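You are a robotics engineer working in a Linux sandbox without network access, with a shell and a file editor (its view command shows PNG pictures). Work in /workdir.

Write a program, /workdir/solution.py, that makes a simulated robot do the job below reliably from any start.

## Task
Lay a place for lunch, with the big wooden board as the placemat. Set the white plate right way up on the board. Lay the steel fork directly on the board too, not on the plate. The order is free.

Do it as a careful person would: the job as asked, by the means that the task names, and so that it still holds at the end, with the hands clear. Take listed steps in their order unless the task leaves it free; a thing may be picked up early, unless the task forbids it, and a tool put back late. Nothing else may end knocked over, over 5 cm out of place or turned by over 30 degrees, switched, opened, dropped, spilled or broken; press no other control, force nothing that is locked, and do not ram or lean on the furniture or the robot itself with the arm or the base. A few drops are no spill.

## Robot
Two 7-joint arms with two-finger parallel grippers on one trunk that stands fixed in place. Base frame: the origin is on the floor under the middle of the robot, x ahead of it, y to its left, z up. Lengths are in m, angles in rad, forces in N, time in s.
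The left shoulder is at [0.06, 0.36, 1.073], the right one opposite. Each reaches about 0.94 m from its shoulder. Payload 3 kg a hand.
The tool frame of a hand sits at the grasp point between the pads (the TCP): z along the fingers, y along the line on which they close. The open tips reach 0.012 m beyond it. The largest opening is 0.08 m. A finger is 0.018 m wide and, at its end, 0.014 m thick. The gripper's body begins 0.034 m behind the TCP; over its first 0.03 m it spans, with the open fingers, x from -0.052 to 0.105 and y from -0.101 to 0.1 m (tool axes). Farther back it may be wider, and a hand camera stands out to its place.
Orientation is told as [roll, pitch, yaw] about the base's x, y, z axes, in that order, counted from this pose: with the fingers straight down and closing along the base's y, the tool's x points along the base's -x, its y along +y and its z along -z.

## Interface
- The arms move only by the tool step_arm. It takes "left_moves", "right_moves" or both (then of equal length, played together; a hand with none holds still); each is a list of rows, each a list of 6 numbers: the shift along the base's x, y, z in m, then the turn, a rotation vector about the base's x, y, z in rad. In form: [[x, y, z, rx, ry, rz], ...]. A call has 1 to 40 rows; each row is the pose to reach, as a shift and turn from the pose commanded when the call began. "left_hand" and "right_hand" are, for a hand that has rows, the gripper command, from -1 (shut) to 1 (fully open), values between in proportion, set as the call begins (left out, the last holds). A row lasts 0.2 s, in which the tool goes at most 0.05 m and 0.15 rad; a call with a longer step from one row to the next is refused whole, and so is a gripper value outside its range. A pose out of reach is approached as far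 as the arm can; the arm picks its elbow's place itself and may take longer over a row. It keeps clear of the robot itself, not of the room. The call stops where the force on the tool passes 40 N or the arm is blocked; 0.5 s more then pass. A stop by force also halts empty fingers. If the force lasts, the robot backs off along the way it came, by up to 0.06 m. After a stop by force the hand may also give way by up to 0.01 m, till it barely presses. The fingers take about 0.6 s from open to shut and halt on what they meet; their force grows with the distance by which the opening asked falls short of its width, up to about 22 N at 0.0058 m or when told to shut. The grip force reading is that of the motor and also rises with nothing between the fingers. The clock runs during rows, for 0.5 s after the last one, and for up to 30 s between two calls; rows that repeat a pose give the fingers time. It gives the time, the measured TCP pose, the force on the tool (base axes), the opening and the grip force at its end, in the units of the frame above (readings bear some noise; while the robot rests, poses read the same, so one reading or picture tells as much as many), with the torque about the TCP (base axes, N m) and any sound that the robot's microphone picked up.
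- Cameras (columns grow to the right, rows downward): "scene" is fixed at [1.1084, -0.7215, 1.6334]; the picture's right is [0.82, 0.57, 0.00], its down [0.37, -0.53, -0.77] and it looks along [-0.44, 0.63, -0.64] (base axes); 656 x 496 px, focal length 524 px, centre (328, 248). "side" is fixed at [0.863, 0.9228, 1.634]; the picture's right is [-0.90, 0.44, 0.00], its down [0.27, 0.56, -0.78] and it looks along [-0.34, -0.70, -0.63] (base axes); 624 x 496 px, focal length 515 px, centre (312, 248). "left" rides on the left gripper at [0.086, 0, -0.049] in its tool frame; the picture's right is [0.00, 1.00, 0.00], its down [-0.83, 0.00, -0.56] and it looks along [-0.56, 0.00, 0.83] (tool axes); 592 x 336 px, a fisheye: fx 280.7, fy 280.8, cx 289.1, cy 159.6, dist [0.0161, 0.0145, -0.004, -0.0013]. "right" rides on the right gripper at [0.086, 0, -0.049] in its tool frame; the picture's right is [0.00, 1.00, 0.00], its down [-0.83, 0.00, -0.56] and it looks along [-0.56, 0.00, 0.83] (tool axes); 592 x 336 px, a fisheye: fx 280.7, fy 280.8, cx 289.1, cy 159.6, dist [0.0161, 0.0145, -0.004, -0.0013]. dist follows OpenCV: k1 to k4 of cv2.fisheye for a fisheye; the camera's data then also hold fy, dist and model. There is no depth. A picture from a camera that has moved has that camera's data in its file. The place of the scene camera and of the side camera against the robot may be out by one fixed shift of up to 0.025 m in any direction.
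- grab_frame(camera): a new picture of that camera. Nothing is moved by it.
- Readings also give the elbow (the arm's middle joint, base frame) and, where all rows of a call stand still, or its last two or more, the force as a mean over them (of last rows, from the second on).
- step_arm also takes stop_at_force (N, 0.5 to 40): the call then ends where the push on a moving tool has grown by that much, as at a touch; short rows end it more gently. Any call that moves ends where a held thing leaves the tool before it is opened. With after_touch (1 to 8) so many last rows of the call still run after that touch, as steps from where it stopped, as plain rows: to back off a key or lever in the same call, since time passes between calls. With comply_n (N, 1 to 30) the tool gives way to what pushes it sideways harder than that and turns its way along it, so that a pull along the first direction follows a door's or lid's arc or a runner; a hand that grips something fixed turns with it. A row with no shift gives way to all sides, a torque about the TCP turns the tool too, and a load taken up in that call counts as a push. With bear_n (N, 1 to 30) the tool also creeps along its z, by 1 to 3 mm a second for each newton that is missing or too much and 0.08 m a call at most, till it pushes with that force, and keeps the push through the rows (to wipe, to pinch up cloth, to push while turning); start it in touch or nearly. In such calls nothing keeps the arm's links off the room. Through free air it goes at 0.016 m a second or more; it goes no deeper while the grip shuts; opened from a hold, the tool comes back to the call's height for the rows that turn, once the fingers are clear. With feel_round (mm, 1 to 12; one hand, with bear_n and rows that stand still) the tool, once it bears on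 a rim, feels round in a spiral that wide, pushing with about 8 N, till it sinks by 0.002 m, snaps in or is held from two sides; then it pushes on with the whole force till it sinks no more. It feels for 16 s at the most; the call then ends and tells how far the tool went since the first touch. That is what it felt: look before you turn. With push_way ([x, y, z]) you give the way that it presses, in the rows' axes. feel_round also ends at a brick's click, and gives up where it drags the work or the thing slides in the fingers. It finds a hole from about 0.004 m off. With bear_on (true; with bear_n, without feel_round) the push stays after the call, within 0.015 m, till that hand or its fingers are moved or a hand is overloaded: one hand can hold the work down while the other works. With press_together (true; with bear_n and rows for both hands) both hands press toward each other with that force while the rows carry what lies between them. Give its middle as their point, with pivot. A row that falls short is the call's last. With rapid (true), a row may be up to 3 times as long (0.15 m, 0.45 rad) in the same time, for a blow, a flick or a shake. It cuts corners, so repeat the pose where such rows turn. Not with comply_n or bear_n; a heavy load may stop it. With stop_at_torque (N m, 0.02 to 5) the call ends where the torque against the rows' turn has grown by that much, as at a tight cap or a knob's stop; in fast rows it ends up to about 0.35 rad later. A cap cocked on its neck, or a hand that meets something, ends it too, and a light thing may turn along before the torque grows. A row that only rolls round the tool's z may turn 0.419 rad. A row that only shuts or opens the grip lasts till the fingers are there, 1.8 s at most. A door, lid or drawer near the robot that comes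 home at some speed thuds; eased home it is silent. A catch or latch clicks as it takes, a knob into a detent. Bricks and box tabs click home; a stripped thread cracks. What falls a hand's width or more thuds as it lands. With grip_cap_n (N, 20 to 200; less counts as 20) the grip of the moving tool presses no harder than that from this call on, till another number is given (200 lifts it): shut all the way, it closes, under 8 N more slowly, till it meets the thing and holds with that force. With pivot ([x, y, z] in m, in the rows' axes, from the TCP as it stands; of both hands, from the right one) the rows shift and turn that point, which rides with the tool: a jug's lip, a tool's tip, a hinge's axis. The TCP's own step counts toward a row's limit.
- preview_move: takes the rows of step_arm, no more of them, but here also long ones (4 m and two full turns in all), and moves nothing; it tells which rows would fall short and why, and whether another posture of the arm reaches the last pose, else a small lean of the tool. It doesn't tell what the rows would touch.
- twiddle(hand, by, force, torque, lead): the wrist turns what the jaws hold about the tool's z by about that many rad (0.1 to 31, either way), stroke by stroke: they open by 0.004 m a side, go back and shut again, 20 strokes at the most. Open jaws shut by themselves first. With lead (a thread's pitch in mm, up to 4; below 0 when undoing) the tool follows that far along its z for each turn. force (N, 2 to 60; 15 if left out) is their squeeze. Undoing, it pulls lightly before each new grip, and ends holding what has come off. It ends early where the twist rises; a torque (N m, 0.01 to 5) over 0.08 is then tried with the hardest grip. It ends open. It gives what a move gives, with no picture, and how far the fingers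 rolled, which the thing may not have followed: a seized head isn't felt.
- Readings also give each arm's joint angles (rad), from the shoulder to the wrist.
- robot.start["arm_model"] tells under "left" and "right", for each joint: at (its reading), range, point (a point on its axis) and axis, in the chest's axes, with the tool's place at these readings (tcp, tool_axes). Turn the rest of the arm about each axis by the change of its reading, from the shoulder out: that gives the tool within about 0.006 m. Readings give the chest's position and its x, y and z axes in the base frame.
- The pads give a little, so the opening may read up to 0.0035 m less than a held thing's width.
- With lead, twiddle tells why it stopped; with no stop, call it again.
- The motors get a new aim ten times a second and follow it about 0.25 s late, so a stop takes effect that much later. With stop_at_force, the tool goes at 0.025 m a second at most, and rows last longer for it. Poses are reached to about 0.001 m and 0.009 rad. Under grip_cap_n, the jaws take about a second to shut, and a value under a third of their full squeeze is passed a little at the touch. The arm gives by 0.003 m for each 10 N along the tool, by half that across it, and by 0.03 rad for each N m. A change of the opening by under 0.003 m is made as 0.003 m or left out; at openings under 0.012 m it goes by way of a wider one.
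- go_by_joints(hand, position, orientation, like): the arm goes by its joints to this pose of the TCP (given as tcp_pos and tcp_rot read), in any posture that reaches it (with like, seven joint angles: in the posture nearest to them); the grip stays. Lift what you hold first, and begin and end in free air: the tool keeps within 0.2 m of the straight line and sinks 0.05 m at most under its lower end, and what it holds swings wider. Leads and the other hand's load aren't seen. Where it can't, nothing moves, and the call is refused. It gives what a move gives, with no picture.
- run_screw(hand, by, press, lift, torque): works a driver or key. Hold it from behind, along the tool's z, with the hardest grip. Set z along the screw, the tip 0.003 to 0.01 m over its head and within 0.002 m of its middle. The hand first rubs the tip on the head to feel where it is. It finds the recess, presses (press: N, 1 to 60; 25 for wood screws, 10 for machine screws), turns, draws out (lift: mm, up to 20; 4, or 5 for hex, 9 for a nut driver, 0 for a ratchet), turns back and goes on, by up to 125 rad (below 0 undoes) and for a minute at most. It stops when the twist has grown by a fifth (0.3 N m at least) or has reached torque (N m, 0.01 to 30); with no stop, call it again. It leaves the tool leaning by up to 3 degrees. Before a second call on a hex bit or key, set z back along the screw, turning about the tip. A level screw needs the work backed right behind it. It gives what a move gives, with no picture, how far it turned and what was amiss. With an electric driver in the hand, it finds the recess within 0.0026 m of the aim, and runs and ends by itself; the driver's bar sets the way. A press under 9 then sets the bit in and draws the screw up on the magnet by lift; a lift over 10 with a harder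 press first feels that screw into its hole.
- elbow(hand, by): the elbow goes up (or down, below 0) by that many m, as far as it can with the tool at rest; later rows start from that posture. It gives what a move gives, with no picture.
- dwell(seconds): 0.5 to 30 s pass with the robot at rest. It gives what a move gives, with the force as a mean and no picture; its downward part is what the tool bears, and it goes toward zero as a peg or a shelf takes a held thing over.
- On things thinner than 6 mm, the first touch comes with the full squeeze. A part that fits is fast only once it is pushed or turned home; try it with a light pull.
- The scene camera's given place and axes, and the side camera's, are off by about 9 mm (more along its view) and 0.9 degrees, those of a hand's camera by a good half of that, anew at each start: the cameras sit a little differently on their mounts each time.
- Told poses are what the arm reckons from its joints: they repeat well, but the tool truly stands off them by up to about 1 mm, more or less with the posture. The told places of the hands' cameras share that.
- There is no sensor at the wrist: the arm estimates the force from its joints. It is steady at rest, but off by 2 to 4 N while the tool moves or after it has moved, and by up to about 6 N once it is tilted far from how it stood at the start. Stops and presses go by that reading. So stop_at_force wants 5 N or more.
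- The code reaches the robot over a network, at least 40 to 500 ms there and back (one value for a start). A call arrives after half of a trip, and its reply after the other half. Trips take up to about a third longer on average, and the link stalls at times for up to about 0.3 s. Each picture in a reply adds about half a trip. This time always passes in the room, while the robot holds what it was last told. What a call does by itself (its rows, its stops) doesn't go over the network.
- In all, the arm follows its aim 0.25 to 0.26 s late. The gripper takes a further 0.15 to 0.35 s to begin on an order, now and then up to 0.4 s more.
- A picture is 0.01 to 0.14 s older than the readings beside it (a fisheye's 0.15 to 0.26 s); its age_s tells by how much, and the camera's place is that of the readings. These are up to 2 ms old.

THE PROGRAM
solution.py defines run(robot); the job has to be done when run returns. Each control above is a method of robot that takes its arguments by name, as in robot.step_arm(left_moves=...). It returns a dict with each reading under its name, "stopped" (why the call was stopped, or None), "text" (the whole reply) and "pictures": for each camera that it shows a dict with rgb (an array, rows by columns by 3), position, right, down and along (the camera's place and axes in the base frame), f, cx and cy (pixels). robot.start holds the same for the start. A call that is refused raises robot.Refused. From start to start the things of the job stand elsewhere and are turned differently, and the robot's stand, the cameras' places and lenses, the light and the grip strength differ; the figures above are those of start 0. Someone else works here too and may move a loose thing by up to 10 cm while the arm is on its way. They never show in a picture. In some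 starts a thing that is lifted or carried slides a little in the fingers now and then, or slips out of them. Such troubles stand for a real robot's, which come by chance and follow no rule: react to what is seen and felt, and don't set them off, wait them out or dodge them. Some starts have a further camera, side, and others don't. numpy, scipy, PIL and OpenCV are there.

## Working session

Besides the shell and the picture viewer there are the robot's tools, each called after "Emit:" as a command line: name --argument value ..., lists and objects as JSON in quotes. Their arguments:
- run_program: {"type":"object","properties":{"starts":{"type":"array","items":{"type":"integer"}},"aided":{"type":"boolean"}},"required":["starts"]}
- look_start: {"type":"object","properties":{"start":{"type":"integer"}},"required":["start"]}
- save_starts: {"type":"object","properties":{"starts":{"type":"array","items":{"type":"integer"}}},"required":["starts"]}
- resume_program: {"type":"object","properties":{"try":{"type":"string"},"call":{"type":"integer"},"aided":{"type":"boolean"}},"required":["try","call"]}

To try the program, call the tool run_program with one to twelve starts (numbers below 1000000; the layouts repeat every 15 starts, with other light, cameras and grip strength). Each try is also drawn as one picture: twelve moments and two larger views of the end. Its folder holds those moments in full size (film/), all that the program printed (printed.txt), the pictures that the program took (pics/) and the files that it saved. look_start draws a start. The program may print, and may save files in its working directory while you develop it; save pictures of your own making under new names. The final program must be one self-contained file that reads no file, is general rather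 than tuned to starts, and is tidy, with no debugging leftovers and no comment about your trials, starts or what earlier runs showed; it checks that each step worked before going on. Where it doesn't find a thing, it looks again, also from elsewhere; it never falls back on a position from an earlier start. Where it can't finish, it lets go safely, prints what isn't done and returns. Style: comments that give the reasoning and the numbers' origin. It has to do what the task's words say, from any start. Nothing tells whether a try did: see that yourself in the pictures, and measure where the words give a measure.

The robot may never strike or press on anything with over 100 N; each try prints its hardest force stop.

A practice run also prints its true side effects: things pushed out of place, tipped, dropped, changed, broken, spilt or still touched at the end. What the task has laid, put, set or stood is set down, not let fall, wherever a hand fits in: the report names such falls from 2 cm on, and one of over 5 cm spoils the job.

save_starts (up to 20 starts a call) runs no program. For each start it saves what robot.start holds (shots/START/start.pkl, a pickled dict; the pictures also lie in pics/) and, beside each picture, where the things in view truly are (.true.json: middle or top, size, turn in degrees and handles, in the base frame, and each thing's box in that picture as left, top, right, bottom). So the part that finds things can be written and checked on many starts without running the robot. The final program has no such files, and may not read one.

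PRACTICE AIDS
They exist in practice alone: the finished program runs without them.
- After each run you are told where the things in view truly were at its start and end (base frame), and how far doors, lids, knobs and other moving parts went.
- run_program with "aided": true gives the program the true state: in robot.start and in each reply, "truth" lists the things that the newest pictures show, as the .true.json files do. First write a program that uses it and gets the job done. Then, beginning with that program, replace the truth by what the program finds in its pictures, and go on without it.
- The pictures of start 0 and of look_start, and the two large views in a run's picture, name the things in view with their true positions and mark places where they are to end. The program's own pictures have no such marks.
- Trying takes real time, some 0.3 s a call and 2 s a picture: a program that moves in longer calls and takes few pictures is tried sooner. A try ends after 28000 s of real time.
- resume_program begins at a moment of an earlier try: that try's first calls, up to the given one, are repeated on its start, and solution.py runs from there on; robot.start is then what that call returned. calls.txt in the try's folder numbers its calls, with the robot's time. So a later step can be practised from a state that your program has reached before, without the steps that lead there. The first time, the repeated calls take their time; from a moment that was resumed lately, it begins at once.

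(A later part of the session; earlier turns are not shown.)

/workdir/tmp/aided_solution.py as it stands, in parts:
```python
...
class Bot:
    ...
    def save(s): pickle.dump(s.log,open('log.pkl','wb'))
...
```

Emit:
run_program --starts '[307,308,309,310,311,312,313,314,315,316,317,318]'

```text
start 307: the program ran to its end; ended at 174 s after 105 calls; force stops 0; side effects: none; picture: runs/033_start307/film.png
truly, at the start (base frame, m): side plate middle [0.72, 0.35, 0.982], turned 180.0 degrees; large chopping board middle [0.67, -0.085, 0.919], turned -90.0 degrees; fork middle [0.751, -0.53, 0.921], turned 125.0 degrees; cereal bowl middle [0.72, 0.35, 0.944], turned 180.0 degrees
truly, at the end (base frame, m): side plate middle [0.64, -0.055, 0.938], turned 165.0 degrees; large chopping board middle [0.67, -0.085, 0.919], turned -90.0 degrees; fork middle [0.66, -0.234, 0.939], turned 0.0 degrees; cereal bowl middle [0.72, 0.349, 0.944], turned -179.0 degrees
truly, parts that move: toaster browning dial turns from 0 (shut) to 250 (open) degrees: 100 at the start, 100 to 100 on the way, 100 at the end; toaster cancel button slides from 0 (shut) to 2 (open) mm: -0 at the start, -0 to -0 on the way, -0 at the end; toaster lever slides from 0 (shut) to 76 (open) mm: -0 at the start, -0 to -0 on the way, -0 at the end; dial turns from 0 (shut) to 355 (open) degrees: 0 at the start, 0 to 0 on the way, 0 at the end; shallow drawer slides from 0 (shut) to 370 (open) mm: 0 at the start, 0 to 0 on the way, 0 at the end
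The plate lies on the board.
The fork lies on the board.

start 308: the program ran to its end; ended at 182 s after 108 calls; force stops 0; side effects: none; picture: runs/033_start308/film.png
truly, at the start (base frame, m): side plate middle [0.77, 0.4, 0.982], turned 180.0 degrees; large chopping board middle [0.72, -0.035, 0.919], turned -90.0 degrees; fork middle [0.84, -0.374, 0.921], turned -125.0 degrees; cereal bowl middle [0.77, 0.4, 0.944], turned 180.0 degrees
truly, at the end (base frame, m): side plate middle [0.692, -0.005, 0.938], turned 160.0 degrees; large chopping board middle [0.72, -0.035, 0.919], turned -90.0 degrees; fork middle [0.726, -0.185, 0.939], turned -1.0 degrees; cereal bowl middle [0.77, 0.4, 0.944], turned 180.0 degrees
truly, parts that move: toaster browning dial turns from 0 (shut) to 250 (open) degrees: 100 at the start, 100 to 100 on the way, 100 at the end; toaster cancel button slides from 0 (shut) to 2 (open) mm: -0 at the start, -0 to -0 on the way, -0 at the end; toaster lever slides from 0 (shut) to 76 (open) mm: -0 at the start, -0 to -0 on the way, -0 at the end; dial turns from 0 (shut) to 355 (open) degrees: 0 at the start, 0 to 0 on the way, 0 at the end; shallow drawer slides from 0 (shut) to 370 (open) mm: 0 at the start, 0 to 0 on the way, 0 at the end
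The plate lies on the board.
The fork lies on the board.

start 309: the program ran to its end; ended at 189 s after 106 calls; force stops 0; side effects: none; picture: runs/033_start309/film.png
truly, at the start (base frame, m): side plate middle [0.82, 0.35, 0.982], turned -180.0 degrees; large chopping board middle [0.77, -0.085, 0.919], turned -90.0 degrees; fork middle [0.781, -0.505, 0.921], turned 143.0 degrees; cereal bowl middle [0.82, 0.35, 0.944], turned -180.0 degrees
truly, at the end (base frame, m): side plate middle [0.737, -0.054, 0.938], turned 164.0 degrees; large chopping board middle [0.77, -0.085, 0.919], turned -90.0 degrees; fork middle [0.77, -0.233, 0.939], turned 1.0 degrees; cereal bowl middle [0.82, 0.35, 0.944], turned -180.0 degrees
truly, parts that move: toaster browning dial turns from 0 (shut) to 250 (open) degrees: 100 at the start, 100 to 100 on the way, 100 at the end; toaster cancel button slides from 0 (shut) to 2 (open) mm: -0 at the start, -0 to -0 on the way, -0 at the end; dial turns from 0 (shut) to 355 (open) degrees: 0 at the start, 0 to 0 on the way, 0 at the end; shallow drawer slides from 0 (shut) to 370 (open) mm: 0 at the start, 0 to 0 on the way, 0 at the end
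The plate lies on the board.
The fork lies on the board.

start 310: the program ran to its end; ended at 181 s after 117 calls; force stops 0; side effects: none; picture: runs/033_start310/film.png
truly, at the start (base frame, m): side plate middle [0.77, 0.4, 0.982], turned 180.0 degrees; large chopping board middle [0.72, -0.035, 0.919], turned -90.0 degrees; fork middle [0.776, -0.392, 0.921], turned -1.0 degrees; cereal bowl middle [0.77, 0.4, 0.944], turned 180.0 degrees
truly, at the end (base frame, m): side plate middle [0.691, -0.004, 0.938], turned 159.0 degrees; large chopping board middle [0.72, -0.035, 0.919], turned -90.0 degrees; fork middle [0.712, -0.183, 0.939], turned 0.0 degrees; cereal bowl middle [0.77, 0.4, 0.944], turned 180.0 degrees
truly, parts that move: shallow drawer slides from 0 (shut) to 370 (open) mm: 0 at the start, 0 to 0 on the way, 0 at the end; toaster browning dial turns from 0 (shut) to 250 (open) degrees: 100 at the start, 100 to 100 on the way, 100 at the end; toaster cancel button slides from 0 (shut) to 2 (open) mm: -0 at the start, -0 to -0 on the way, -0 at the end; toaster lever slides from 0 (shut) to 76 (open) mm: -0 at the start, -0 to -0 on the way, -0 at the end; dial turns from 0 (shut) to 355 (open) degrees: 0 at the start, 0 to 0 on the way, 0 at the end
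The plate lies on the board.
The fork lies on the board.

start 311: the program ran to its end; ended at 179 s after 105 calls; force stops 0; side effects: none; picture: runs/033_start311/film.png
truly, at the start (base frame, m): side plate middle [0.77, 0.4, 0.982], turned 180.0 degrees; large chopping board middle [0.72, -0.035, 0.919], turned -90.0 degrees; fork middle [0.763, -0.508, 0.921], turned -46.0 degrees; cereal bowl middle [0.77, 0.4, 0.944], turned 180.0 degrees
truly, at the end (base frame, m): side plate middle [0.691, -0.004, 0.938], turned 160.0 degrees; large chopping board middle [0.72, -0.035, 0.919], turned -90.0 degrees; fork middle [0.72, -0.182, 0.939], turned 0.0 degrees; cereal bowl middle [0.77, 0.4, 0.944], turned 180.0 degrees
truly, parts that move: shallow drawer slides from 0 (shut) to 370 (open) mm: 0 at the start, 0 to 0 on the way, 0 at the end; toaster browning dial turns from 0 (shut) to 250 (open) degrees: 100 at the start, 100 to 100 on the way, 100 at the end; toaster cancel button slides from 0 (shut) to 2 (open) mm: -0 at the start, -0 to -0 on the way, -0 at the end; toaster lever slides from 0 (shut) to 76 (open) mm: -0 at the start, -0 to -0 on the way, -0 at the end; dial turns from 0 (shut) to 355 (open) degrees: 0 at the start, 0 to 0 on the way, 0 at the end
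The plate lies on the board.
The fork lies on the board.

start 312: the program ran to its end; ended at 195 s after 107 calls; force stops 0; side effects: none; picture: runs/033_start312/film.png
truly, at the start (base frame, m): side plate middle [0.77, 0.35, 0.982], turned -180.0 degrees; large chopping board middle [0.72, -0.085, 0.919], turned -90.0 degrees; fork middle [0.779, -0.52, 0.921], turned -114.0 degrees; cereal bowl middle [0.77, 0.35, 0.944], turned -180.0 degrees; dial middle [0.95, -0.45, 0.958], turned to 0.0 degrees (shut 0.0, open 355.0); kitchen timer middle [0.95, -0.45, 0.927], turned -90.0 degrees
truly, at the end (base frame, m): side plate middle [0.69, -0.053, 0.938], turned 164.0 degrees; large chopping board middle [0.72, -0.085, 0.919], turned -90.0 degrees; fork middle [0.728, -0.232, 0.939], turned 0.0 degrees; cereal bowl middle [0.77, 0.35, 0.944], turned -180.0 degrees
truly, parts that move: dial turns from 0 (shut) to 355 (open) degrees: 0 at the start, 0 to 0 on the way, 0 at the end; toaster browning dial turns from 0 (shut) to 250 (open) degrees: 100 at the start, 100 to 100 on the way, 100 at the end; toaster cancel button slides from 0 (shut) to 2 (open) mm: -0 at the start, -0 to -0 on the way, -0 at the end; toaster lever slides from 0 (shut) to 76 (open) mm: -0 at the start, -0 to -0 on the way, -0 at the end; shallow drawer slides from 0 (shut) to 370 (open) mm: 0 at the start, 0 to 0 on the way, 0 at the end
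The plate lies on the board.
The fork lies on the board.

start 313: the program ran to its end; ended at 171 s after 105 calls; force stops 0; side effects: none; picture: runs/033_start313/film.png
truly, at the start (base frame, m): side plate middle [0.72, 0.35, 0.982], turned 180.0 degrees; large chopping board middle [0.67, -0.085, 0.919], turned -90.0 degrees; fork middle [0.801, -0.547, 0.921], turned -80.0 degrees; cereal bowl middle [0.72, 0.35, 0.944], turned 180.0 degrees
truly, at the end (base frame, m): side plate middle [0.64, -0.054, 0.938], turned 164.0 degrees; large chopping board middle [0.67, -0.085, 0.919], turned -90.0 degrees; fork middle [0.67, -0.233, 0.939], turned 2.0 degrees; cereal bowl middle [0.72, 0.35, 0.944], turned -180.0 degrees
truly, parts that move: toaster browning dial turns from 0 (shut) to 250 (open) degrees: 100 at the start, 100 to 100 on the way, 100 at the end; toaster cancel button slides from 0 (shut) to 2 (open) mm: -0 at the start, -0 to -0 on the way, -0 at the end; toaster lever slides from 0 (shut) to 76 (open) mm: -0 at the start, -0 to -0 on the way, -0 at the end; dial turns from 0 (shut) to 355 (open) degrees: 0 at the start, 0 to 0 on the way, 0 at the end; shallow drawer slides from 0 (shut) to 370 (open) mm: 0 at the start, 0 to 0 on the way, 0 at the end
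The plate lies on the board.
The fork lies on the board.

start 314: the program ran to its end; ended at 232 s after 126 calls; force stops 0; side effects: none; picture: runs/033_start314/film.png
truly, at the start (base frame, m): side plate middle [0.82, 0.35, 0.982], turned -180.0 degrees; large chopping board middle [0.77, -0.085, 0.919], turned -90.0 degrees; fork middle [0.706, -0.427, 0.921], turned 85.0 degrees; cereal bowl middle [0.82, 0.35, 0.944], turned -180.0 degrees
truly, at the end (base frame, m): side plate middle [0.738, -0.052, 0.938], turned 165.0 degrees; large chopping board middle [0.77, -0.085, 0.919], turned -90.0 degrees; fork middle [0.754, -0.232, 0.939], turned -2.0 degrees; cereal bowl middle [0.82, 0.35, 0.944], turned -180.0 degrees
truly, parts that move: toaster browning dial turns from 0 (shut) to 250 (open) degrees: 100 at the start, 100 to 100 on the way, 100 at the end; toaster cancel button slides from 0 (shut) to 2 (open) mm: -0 at the start, -0 to -0 on the way, -0 at the end; dial turns from 0 (shut) to 355 (open) degrees: 0 at the start, 0 to 0 on the way, 0 at the end; shallow drawer slides from 0 (shut) to 370 (open) mm: 0 at the start, 0 to 0 on the way, 0 at the end; food cupboard door turns from 0 (shut) to 98 (open) degrees: 0 at the start, 0 to 0 on the way, 0 at the end
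The plate lies on the board.
The fork lies on the board.

start 315: the program ran to its end; ended at 173 s after 106 calls; force stops 0; side effects: none; picture: runs/033_start315/film.png
truly, at the start (base frame, m): side plate middle [0.82, 0.4, 0.982], turned 180.0 degrees; large chopping board middle [0.77, -0.035, 0.919], turned -90.0 degrees; fork middle [0.782, -0.449, 0.921], turned -51.0 degrees; cereal bowl middle [0.82, 0.4, 0.944], turned 180.0 degrees
truly, at the end (base frame, m): side plate middle [0.741, -0.007, 0.938], turned 160.0 degrees; large chopping board middle [0.77, -0.035, 0.919], turned -90.0 degrees; fork middle [0.771, -0.184, 0.939], turned 0.0 degrees; cereal bowl middle [0.82, 0.4, 0.944], turned 180.0 degrees
truly, parts that move: toaster browning dial turns from 0 (shut) to 250 (open) degrees: 100 at the start, 100 to 100 on the way, 100 at the end; toaster cancel button slides from 0 (shut) to 2 (open) mm: -0 at the start, -0 to -0 on the way, -0 at the end; dial turns from 0 (shut) to 355 (open) degrees: 0 at the start, 0 to 0 on the way, 0 at the end; shallow drawer slides from 0 (shut) to 370 (open) mm: 0 at the start, 0 to 0 on the way, 0 at the end
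The plate lies on the board.
The fork lies on the board.

start 316: the program ran to its end; ended at 224 s after 138 calls; force stops 0; side effects: none; picture: runs/033_start316/film.png
truly, at the start (base frame, m): side plate middle [0.72, 0.3, 0.982], turned -180.0 degrees; large chopping board middle [0.67, -0.135, 0.919], turned -90.0 degrees; fork middle [0.774, -0.525, 0.921], turned -64.0 degrees; cereal bowl middle [0.72, 0.3, 0.944], turned -180.0 degrees
truly, at the end (base frame, m): side plate middle [0.639, -0.102, 0.938], turned 168.0 degrees; large chopping board middle [0.67, -0.135, 0.919], turned -90.0 degrees; fork middle [0.671, -0.281, 0.939], turned -1.0 degrees; cereal bowl middle [0.72, 0.3, 0.944], turned -180.0 degrees
truly, parts that move: toaster browning dial turns from 0 (shut) to 250 (open) degrees: 100 at the start, 100 to 100 on the way, 100 at the end; toaster cancel button slides from 0 (shut) to 2 (open) mm: -0 at the start, -0 to -0 on the way, -0 at the end; toaster lever slides from 0 (shut) to 76 (open) mm: -0 at the start, -0 to -0 on the way, -0 at the end; dial turns from 0 (shut) to 355 (open) degrees: 0 at the start, 0 to 0 on the way, 0 at the end; shallow drawer slides from 0 (shut) to 370 (open) mm: 0 at the start, 0 to 0 on the way, 0 at the end
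The plate lies on the board.
The fork lies on the board.

start 317: the program ran to its end; ended at 179 s after 105 calls; force stops 0; side effects: none; picture: runs/033_start317/film.png
truly, at the start (base frame, m): side plate middle [0.77, 0.35, 0.982], turned -180.0 degrees; large chopping board middle [0.72, -0.085, 0.919], turned -90.0 degrees; fork middle [0.834, -0.53, 0.921], turned -65.0 degrees; cereal bowl middle [0.77, 0.35, 0.944], turned -180.0 degrees; shallow drawer middle [0.841, 0.085, 0.775], slid to 0.0 (shut 0.0, open 0.37)
truly, at the end (base frame, m): side plate middle [0.69, -0.053, 0.938], turned 164.0 degrees; large chopping board middle [0.72, -0.085, 0.919], turned -90.0 degrees; fork middle [0.721, -0.232, 0.939], turned -1.0 degrees; cereal bowl middle [0.77, 0.35, 0.944], turned -180.0 degrees
truly, parts that move: shallow drawer slides from 0 (shut) to 370 (open) mm: 0 at the start, 0 to 0 on the way, 0 at the end; toaster browning dial turns from 0 (shut) to 250 (open) degrees: 100 at the start, 100 to 100 on the way, 100 at the end; toaster cancel button slides from 0 (shut) to 2 (open) mm: -0 at the start, -0 to -0 on the way, -0 at the end; toaster lever slides from 0 (shut) to 76 (open) mm: -0 at the start, -0 to -0 on the way, -0 at the end; dial turns from 0 (shut) to 355 (open) degrees: 0 at the start, 0 to 0 on the way, 0 at the end
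The plate lies on the board.
The fork lies on the board.

start 318: the program ran to its end; ended at 235 s after 118 calls; force stops 0; side effects: none; picture: runs/033_start318/film.png
truly, at the start (base frame, m): side plate middle [0.77, 0.35, 0.982], turned -180.0 degrees; large chopping board middle [0.72, -0.085, 0.919], turned -90.0 degrees; fork middle [0.688, -0.533, 0.921], turned 61.0 degrees; cereal bowl middle [0.77, 0.35, 0.944], turned -180.0 degrees; dial middle [0.95, -0.45, 0.958], turned to 0.0 degrees (shut 0.0, open 355.0)
truly, at the end (base frame, m): side plate middle [0.692, -0.052, 0.938], turned 164.0 degrees; large chopping board middle [0.72, -0.085, 0.919], turned -90.0 degrees; fork middle [0.723, -0.232, 0.939], turned 0.0 degrees; cereal bowl middle [0.77, 0.35, 0.944], turned -180.0 degrees
truly, parts that move: dial turns from 0 (shut) to 355 (open) degrees: 0 at the start, 0 to 0 on the way, 0 at the end; toaster browning dial turns from 0 (shut) to 250 (open) degrees: 100 at the start, 100 to 100 on the way, 100 at the end; toaster cancel button slides from 0 (shut) to 2 (open) mm: -0 at the start, -0 to -0 on the way, -0 at the end; toaster lever slides from 0 (shut) to 76 (open) mm: -0 at the start, -0 to -0 on the way, -0 at the end; shallow drawer slides from 0 (shut) to 370 (open) mm: 0 at the start, 0 to 0 on the way, 0 at the end
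The plate lies on the board.
The fork lies on the board.
```

```bash
cd /workdir; cat > tmp/sheet2.py <<'E'
import sys,glob,os
from PIL import Image, ImageDraw
runs=sys.argv[2:]
W,H,cols=200,114,8
rows=[]
for r in runs:
    fs=sorted(f for f in glob.glob(r+'/pics/*.png') if ('left' in f or 'right' in f))[8:]
    rows+=[(r,fs[i:i+cols]) for i in range(0,len(fs),cols)]
im=Image.new('RGB',(W*cols,H*len(rows)))
for j,(r,fs) in enumerate(rows):
    for k,f in enumerate(fs):
        p=Image.open(f).convert('RGB').resize((W,H),Image.LANCZOS)
        d=ImageDraw.Draw(p); d.rectangle((0,0,62,11),fill=(0,0,0)); d.text((1,0),r[-3:]+' '+os.path.basename(f)[:5],fill=(255,255,0))
        im.paste(p,(k*W,j*H))
im.save(sys.argv[1])
E
python3 tmp/sheet2.py tmp/a.png runs/033_start{310,314,316,318}
```

```text
(no output)
```

View /workdir/tmp/a.png

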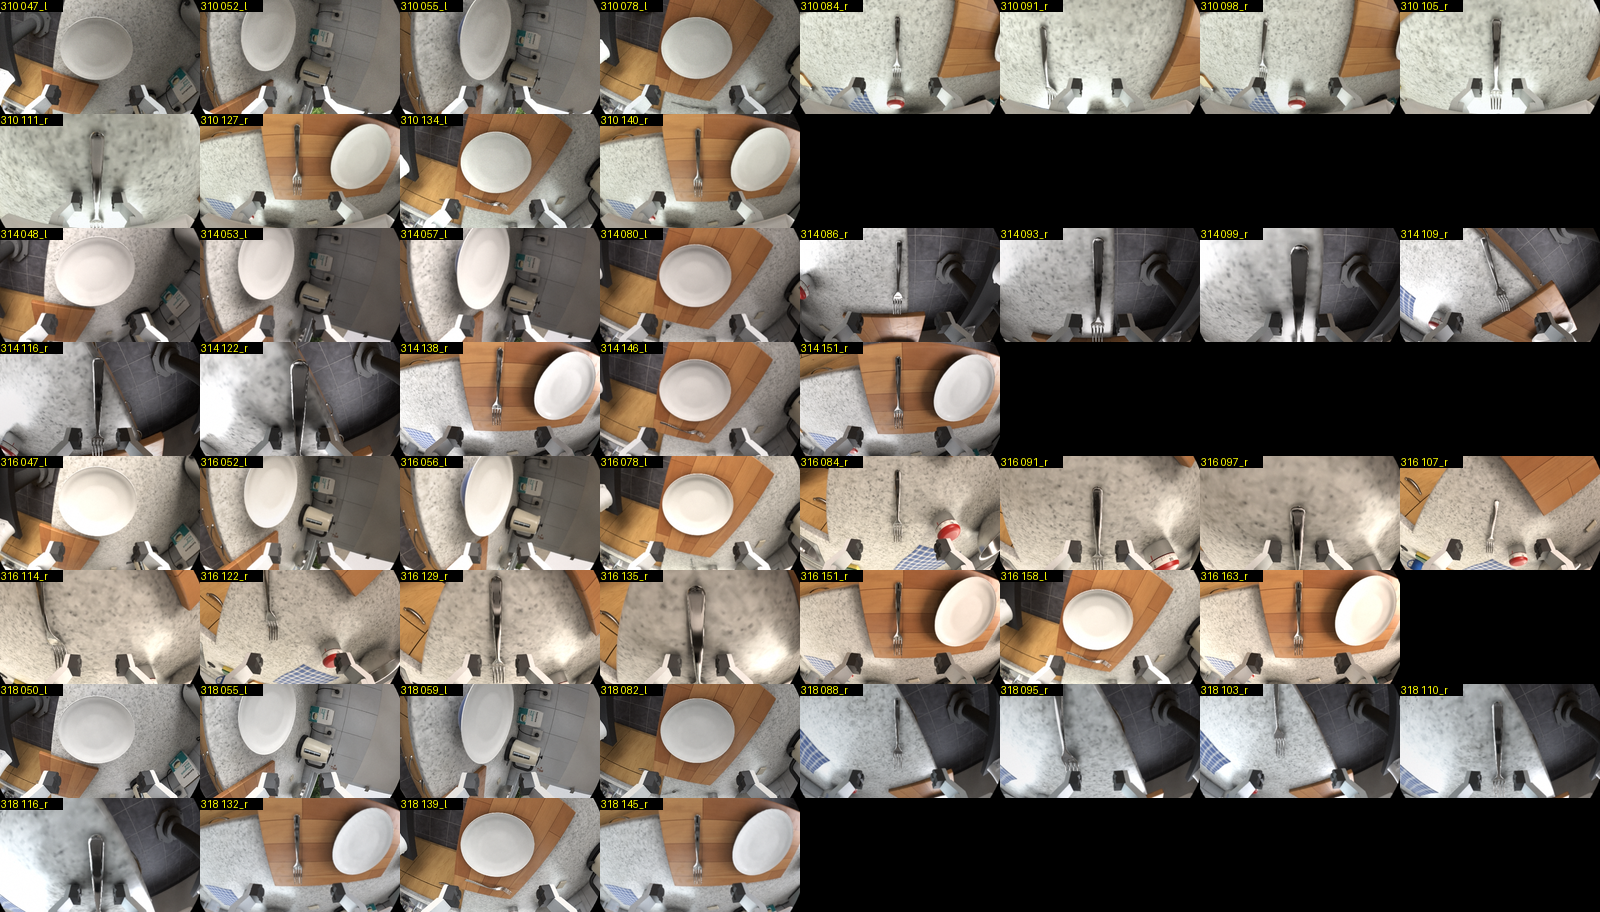

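Emit:
run_program --starts '[319,320,321,322,323,324,325,326,327,328,329,330]'

```text
start 319: the program ran to its end; ended at 275 s after 198 calls; force stops 0; side effects: none; picture: runs/034_start319/film.png
truly, at the start (base frame, m): side plate middle [0.77, 0.35, 0.982], turned -180.0 degrees; large chopping board middle [0.72, -0.085, 0.919], turned -90.0 degrees; fork middle [0.755, -0.504, 0.921], turned 113.0 degrees; cereal bowl middle [0.77, 0.35, 0.944], turned -180.0 degrees
truly, at the end (base frame, m): side plate middle [0.691, -0.053, 0.938], turned 164.0 degrees; large chopping board middle [0.72, -0.085, 0.919], turned -90.0 degrees; fork middle [0.711, -0.231, 0.939], turned 0.0 degrees; cereal bowl middle [0.77, 0.35, 0.944], turned -180.0 degrees
truly, parts that move: toaster browning dial turns from 0 (shut) to 250 (open) degrees: 100 at the start, 100 to 100 on the way, 100 at the end; toaster cancel button slides from 0 (shut) to 2 (open) mm: -0 at the start, -0 to -0 on the way, -0 at the end; toaster lever slides from 0 (shut) to 76 (open) mm: -0 at the start, -0 to -0 on the way, -0 at the end; dial turns from 0 (shut) to 355 (open) degrees: 0 at the start, 0 to 0 on the way, 0 at the end; shallow drawer slides from 0 (shut) to 370 (open) mm: 0 at the start, 0 to 0 on the way, 0 at the end; food cupboard door turns from 0 (shut) to 98 (open) degrees: 0 at the start, 0 to 0 on the way, 0 at the end
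The plate lies on the board.
The fork lies on the board.

start 320: the program ran to its end; ended at 189 s after 105 calls; force stops 0; side effects: none; picture: runs/034_start320/film.png
truly, at the start (base frame, m): side plate middle [0.72, 0.4, 0.982], turned -180.0 degrees; large chopping board middle [0.67, -0.035, 0.919], turned -90.0 degrees; fork middle [0.65, -0.467, 0.921], turned 138.0 degrees; cereal bowl middle [0.72, 0.4, 0.944], turned -180.0 degrees
truly, at the end (base frame, m): side plate middle [0.641, -0.005, 0.938], turned 159.0 degrees; large chopping board middle [0.67, -0.035, 0.919], turned -90.0 degrees; fork middle [0.66, -0.183, 0.939], turned 1.0 degrees; cereal bowl middle [0.72, 0.4, 0.944], turned 180.0 degrees
truly, parts that move: toaster browning dial turns from 0 (shut) to 250 (open) degrees: 100 at the start, 100 to 100 on the way, 100 at the end; kettle switch turns from 0 (shut) to 14 (open) degrees: 0 at the start, 0 to 0 on the way, 0 at the end; kettle lid turns from 0 (shut) to 82 (open) degrees: -0 at the start, -0 to -0 on the way, -0 at the end; toaster cancel button slides from 0 (shut) to 2 (open) mm: -0 at the start, -0 to -0 on the way, -0 at the end; toaster lever slides from 0 (shut) to 76 (open) mm: -0 at the start, -0 to -0 on the way, -0 at the end; dial turns from 0 (shut) to 355 (open) degrees: 0 at the start, 0 to 0 on the way, 0 at the end; shallow drawer slides from 0 (shut) to 370 (open) mm: 0 at the start, 0 to 0 on the way, 0 at the end
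The plate lies on the board.
The fork lies on the board.

start 321: the program ran to its end; ended at 176 s after 106 calls; force stops 0; side effects: none; picture: runs/034_start321/film.png
truly, at the start (base frame, m): side plate middle [0.77, 0.35, 0.982], turned -180.0 degrees; large chopping board middle [0.72, -0.085, 0.919], turned -90.0 degrees; fork middle [0.829, -0.563, 0.921], turned 0.0 degrees; cereal bowl middle [0.77, 0.35, 0.944], turned -180.0 degrees; shallow drawer middle [0.841, 0.085, 0.775], slid to 0.0 (shut 0.0, open 0.37); dial middle [0.95, -0.45, 0.958], turned to 0.0 degrees (shut 0.0, open 355.0); kitchen timer middle [0.95, -0.45, 0.927], turned -90.0 degrees
truly, at the end (base frame, m): side plate middle [0.75, 0.018, 0.938], turned 166.0 degrees; large chopping board middle [0.72, -0.085, 0.919], turned -90.0 degrees; fork middle [0.712, -0.196, 0.939], turned -1.0 degrees; cereal bowl middle [0.77, 0.35, 0.944], turned -180.0 degrees
truly, parts that move: shallow drawer slides from 0 (shut) to 370 (open) mm: 0 at the start, 0 to 0 on the way, 0 at the end; dial turns from 0 (shut) to 355 (open) degrees: 0 at the start, 0 to 0 on the way, 0 at the end; toaster browning dial turns from 0 (shut) to 250 (open) degrees: 100 at the start, 100 to 100 on the way, 100 at the end; toaster cancel button slides from 0 (shut) to 2 (open) mm: -0 at the start, -0 to -0 on the way, -0 at the end; toaster lever slides from 0 (shut) to 76 (open) mm: -0 at the start, -0 to -0 on the way, -0 at the end; kettle switch turns from 0 (shut) to 14 (open) degrees: 0 at the start, 0 to 0 on the way, 0 at the end
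The plate lies on the board.
The fork lies on the board.

start 322: the program ran to its end; ended at 202 s after 117 calls; force stops 0; side effects: none; picture: runs/034_start322/film.png
truly, at the start (base frame, m): side plate middle [0.72, 0.35, 0.982], turned -180.0 degrees; large chopping board middle [0.67, -0.085, 0.919], turned -90.0 degrees; fork middle [0.751, -0.53, 0.921], turned 125.0 degrees; dial middle [0.9, -0.45, 0.958], turned to 0.0 degrees (shut 0.0, open 355.0); kitchen timer middle [0.9, -0.45, 0.927], turned -90.0 degrees
truly, at the end (base frame, m): side plate middle [0.64, -0.054, 0.938], turned 164.0 degrees; large chopping board middle [0.67, -0.085, 0.919], turned -90.0 degrees; fork middle [0.674, -0.232, 0.939], turned 0.0 degrees; cereal bowl middle [0.72, 0.35, 0.944], turned -180.0 degrees
truly, parts that move: dial turns from 0 (shut) to 355 (open) degrees: 0 at the start, 0 to 0 on the way, 0 at the end; toaster browning dial turns from 0 (shut) to 250 (open) degrees: 100 at the start, 100 to 100 on the way, 100 at the end; toaster cancel button slides from 0 (shut) to 2 (open) mm: -0 at the start, -0 to -0 on the way, -0 at the end; toaster lever slides from 0 (shut) to 76 (open) mm: -0 at the start, -0 to -0 on the way, -0 at the end; shallow drawer slides from 0 (shut) to 370 (open) mm: 0 at the start, 0 to 0 on the way, 0 at the end
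The plate lies on the board.
The fork lies on the board.

start 323: the program ran to its end; ended at 248 s after 128 calls; force stops 0; side effects: none; picture: runs/034_start323/film.png
truly, at the start (base frame, m): side plate middle [0.77, 0.4, 0.982], turned 180.0 degrees; large chopping board middle [0.72, -0.035, 0.919], turned -90.0 degrees; fork middle [0.84, -0.374, 0.921], turned -125.0 degrees; cereal bowl middle [0.77, 0.4, 0.944], turned 180.0 degrees
truly, at the end (base frame, m): side plate middle [0.695, -0.005, 0.938], turned 159.0 degrees; large chopping board middle [0.72, -0.035, 0.919], turned -90.0 degrees; fork middle [0.726, -0.185, 0.939], turned 0.0 degrees; cereal bowl middle [0.77, 0.4, 0.944], turned 180.0 degrees
truly, parts that move: shallow drawer slides from 0 (shut) to 370 (open) mm: 0 at the start, 0 to 0 on the way, 0 at the end; toaster browning dial turns from 0 (shut) to 250 (open) degrees: 100 at the start, 100 to 100 on the way, 100 at the end; toaster cancel button slides from 0 (shut) to 2 (open) mm: -0 at the start, -0 to -0 on the way, -0 at the end; dial turns from 0 (shut) to 355 (open) degrees: 0 at the start, 0 to 0 on the way, 0 at the end
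The plate lies on the board.
The fork lies on the board.

start 324: the program ran to its end; ended at 194 s after 120 calls; force stops 0; side effects: none; picture: runs/034_start324/film.png
truly, at the start (base frame, m): side plate middle [0.82, 0.35, 0.982], turned -180.0 degrees; large chopping board middle [0.77, -0.085, 0.919], turned -90.0 degrees; fork middle [0.781, -0.505, 0.921], turned 143.0 degrees; cereal bowl middle [0.82, 0.35, 0.944], turned -180.0 degrees
truly, at the end (base frame, m): side plate middle [0.742, -0.054, 0.938], turned 165.0 degrees; large chopping board middle [0.77, -0.085, 0.919], turned -90.0 degrees; fork middle [0.763, -0.235, 0.939], turned -1.0 degrees; cereal bowl middle [0.82, 0.35, 0.944], turned -180.0 degrees
truly, parts that move: toaster browning dial turns from 0 (shut) to 250 (open) degrees: 100 at the start, 100 to 100 on the way, 100 at the end; toaster cancel button slides from 0 (shut) to 2 (open) mm: -0 at the start, -0 to -0 on the way, -0 at the end; dial turns from 0 (shut) to 355 (open) degrees: 0 at the start, 0 to 0 on the way, 0 at the end; shallow drawer slides from 0 (shut) to 370 (open) mm: 0 at the start, 0 to 0 on the way, 0 at the end
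The plate lies on the board.
The fork lies on the board.

start 325: the program ran to its end; ended at 219 s after 126 calls; force stops 0; side effects: none; picture: runs/034_start325/film.png
truly, at the start (base frame, m): side plate middle [0.77, 0.4, 0.982], turned 180.0 degrees; large chopping board middle [0.72, -0.035, 0.919], turned -90.0 degrees; fork middle [0.776, -0.392, 0.921], turned -1.0 degrees; cereal bowl middle [0.77, 0.4, 0.944], turned 180.0 degrees; dial middle [0.95, -0.4, 0.958], turned to 0.0 degrees (shut 0.0, open 355.0); kitchen timer middle [0.95, -0.4, 0.927], turned -90.0 degrees
truly, at the end (base frame, m): side plate middle [0.686, -0.011, 0.938], turned 153.0 degrees; large chopping board middle [0.72, -0.035, 0.919], turned -90.0 degrees; fork middle [0.716, -0.185, 0.939], turned 1.0 degrees; cereal bowl middle [0.77, 0.4, 0.944], turned 180.0 degrees
truly, parts that move: dial turns from 0 (shut) to 355 (open) degrees: 0 at the start, 0 to 0 on the way, 0 at the end; toaster browning dial turns from 0 (shut) to 250 (open) degrees: 100 at the start, 100 to 100 on the way, 100 at the end; toaster cancel button slides from 0 (shut) to 2 (open) mm: -0 at the start, -0 to -0 on the way, -0 at the end; shallow drawer slides from 0 (shut) to 370 (open) mm: 0 at the start, 0 to 0 on the way, 0 at the end
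The plate lies on the board.
The fork lies on the board.

start 326: the program ran to its end; ended at 234 s after 145 calls; force stops 0; side effects: none; picture: runs/034_start326/film.png
truly, at the start (base frame, m): side plate middle [0.77, 0.4, 0.982], turned -180.0 degrees; large chopping board middle [0.72, -0.035, 0.919], turned -90.0 degrees; fork middle [0.763, -0.508, 0.921], turned -46.0 degrees; cereal bowl middle [0.77, 0.4, 0.944], turned -180.0 degrees
truly, at the end (base frame, m): side plate middle [0.688, -0.003, 0.938], turned 157.0 degrees; large chopping board middle [0.72, -0.035, 0.919], turned -90.0 degrees; fork middle [0.713, -0.182, 0.939], turned 0.0 degrees; cereal bowl middle [0.77, 0.4, 0.944], turned 180.0 degrees
truly, parts that move: shallow drawer slides from 0 (shut) to 370 (open) mm: 0 at the start, 0 to 0 on the way, 0 at the end; toaster browning dial turns from 0 (shut) to 250 (open) degrees: 100 at the start, 100 to 100 on the way, 100 at the end; toaster cancel button slides from 0 (shut) to 2 (open) mm: -0 at the start, -0 to -0 on the way, -0 at the end; toaster lever slides from 0 (shut) to 76 (open) mm: -0 at the start, -0 to -0 on the way, -0 at the end; dial turns from 0 (shut) to 355 (open) degrees: 0 at the start, 0 to 0 on the way, 0 at the end; food cupboard door turns from 0 (shut) to 98 (open) degrees: 0 at the start, 0 to 0 on the way, 0 at the end
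The plate lies on the board.
The fork lies on the board.

start 327: the program ran to its end; ended at 208 s after 123 calls; force stops 0; side effects: none; picture: runs/034_start327/film.png
truly, at the start (base frame, m): side plate middle [0.77, 0.35, 0.982], turned 180.0 degrees; large chopping board middle [0.72, -0.085, 0.919], turned -90.0 degrees; fork middle [0.779, -0.52, 0.921], turned -114.0 degrees; cereal bowl middle [0.77, 0.35, 0.944], turned 180.0 degrees
truly, at the end (base frame, m): side plate middle [0.691, -0.052, 0.938], turned 164.0 degrees; large chopping board middle [0.72, -0.085, 0.919], turned -90.0 degrees; fork middle [0.721, -0.231, 0.939], turned -1.0 degrees; cereal bowl middle [0.77, 0.35, 0.944], turned 180.0 degrees
truly, parts that move: toaster browning dial turns from 0 (shut) to 250 (open) degrees: 100 at the start, 100 to 100 on the way, 100 at the end; toaster cancel button slides from 0 (shut) to 2 (open) mm: -0 at the start, -0 to -0 on the way, -0 at the end; toaster lever slides from 0 (shut) to 76 (open) mm: -0 at the start, -0 to -0 on the way, -0 at the end; dial turns from 0 (shut) to 355 (open) degrees: 0 at the start, 0 to 0 on the way, 0 at the end; shallow drawer slides from 0 (shut) to 370 (open) mm: 0 at the start, 0 to 0 on the way, 0 at the end
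The plate lies on the board.
The fork lies on the board.

start 328: the program ran to its end; ended at 299 s after 174 calls; force stops 0; side effects: none; picture: runs/034_start328/film.png
truly, at the start (base frame, m): side plate middle [0.72, 0.35, 0.982], turned 180.0 degrees; large chopping board middle [0.67, -0.085, 0.919], turned -90.0 degrees; fork middle [0.801, -0.547, 0.921], turned -80.0 degrees; cereal bowl middle [0.72, 0.35, 0.944], turned 180.0 degrees; shallow drawer middle [0.791, 0.085, 0.775], slid to 0.0 (shut 0.0, open 0.37)
truly, at the end (base frame, m): side plate middle [0.642, -0.048, 0.938], turned 167.0 degrees; large chopping board middle [0.67, -0.085, 0.919], turned -90.0 degrees; fork middle [0.671, -0.23, 0.939], turned 0.0 degrees; cereal bowl middle [0.72, 0.35, 0.944], turned -180.0 degrees
truly, parts that move: shallow drawer slides from 0 (shut) to 370 (open) mm: 0 at the start, 0 to 0 on the way, 0 at the end; toaster browning dial turns from 0 (shut) to 250 (open) degrees: 100 at the start, 100 to 100 on the way, 100 at the end; toaster cancel button slides from 0 (shut) to 2 (open) mm: -0 at the start, -0 to -0 on the way, -0 at the end; toaster lever slides from 0 (shut) to 76 (open) mm: -0 at the start, -0 to -0 on the way, -0 at the end; dial turns from 0 (shut) to 355 (open) degrees: 0 at the start, 0 to 0 on the way, 0 at the end
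The plate lies on the board.
The fork lies on the board.

start 329: the program ran to its end; ended at 190 s after 119 calls; force stops 0; side effects: none; picture: runs/034_start329/film.png
truly, at the start (base frame, m): side plate middle [0.82, 0.35, 0.982], turned -180.0 degrees; large chopping board middle [0.77, -0.085, 0.919], turned -90.0 degrees; fork middle [0.706, -0.427, 0.921], turned 85.0 degrees; cereal bowl middle [0.82, 0.35, 0.944], turned -180.0 degrees
truly, at the end (base frame, m): side plate middle [0.738, -0.052, 0.938], turned 165.0 degrees; large chopping board middle [0.77, -0.085, 0.919], turned -90.0 degrees; fork middle [0.757, -0.233, 0.939], turned 0.0 degrees; cereal bowl middle [0.82, 0.35, 0.944], turned -180.0 degrees
truly, parts that move: toaster browning dial turns from 0 (shut) to 250 (open) degrees: 100 at the start, 100 to 100 on the way, 100 at the end; toaster cancel button slides from 0 (shut) to 2 (open) mm: -0 at the start, -0 to -0 on the way, -0 at the end; dial turns from 0 (shut) to 355 (open) degrees: 0 at the start, 0 to 0 on the way, 0 at the end; shallow drawer slides from 0 (shut) to 370 (open) mm: 0 at the start, 0 to 0 on the way, 0 at the end
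The plate lies on the board.
The fork lies on the board.

start 330: the program ran to its end; ended at 207 s after 119 calls; force stops 0; side effects: none; picture: runs/034_start330/film.png
truly, at the start (base frame, m): side plate middle [0.82, 0.4, 0.982], turned -180.0 degrees; large chopping board middle [0.77, -0.035, 0.919], turned -90.0 degrees; fork middle [0.782, -0.449, 0.921], turned -50.0 degrees; cereal bowl middle [0.82, 0.4, 0.944], turned -180.0 degrees
truly, at the end (base frame, m): side plate middle [0.736, -0.006, 0.938], turned 159.0 degrees; large chopping board middle [0.77, -0.035, 0.919], turned -90.0 degrees; fork middle [0.764, -0.183, 0.939], turned 1.0 degrees; cereal bowl middle [0.82, 0.4, 0.944], turned 180.0 degrees
truly, parts that move: toaster browning dial turns from 0 (shut) to 250 (open) degrees: 100 at the start, 100 to 100 on the way, 100 at the end; toaster cancel button slides from 0 (shut) to 2 (open) mm: -0 at the start, -0 to -0 on the way, -0 at the end; dial turns from 0 (shut) to 355 (open) degrees: 0 at the start, 0 to 0 on the way, 0 at the end; shallow drawer slides from 0 (shut) to 370 (open) mm: 0 at the start, 0 to 0 on the way, 0 at the end
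The plate lies on the board.
The fork lies on the board.
```

```bash
cd /workdir; python3 tmp/sheet2.py tmp/a.png runs/034_start{319,321,322,323,324}; python3 tmp/sheet2.py tmp/b.png runs/034_start{325,326,327,328,329,330}
```

```text
(no output)
```

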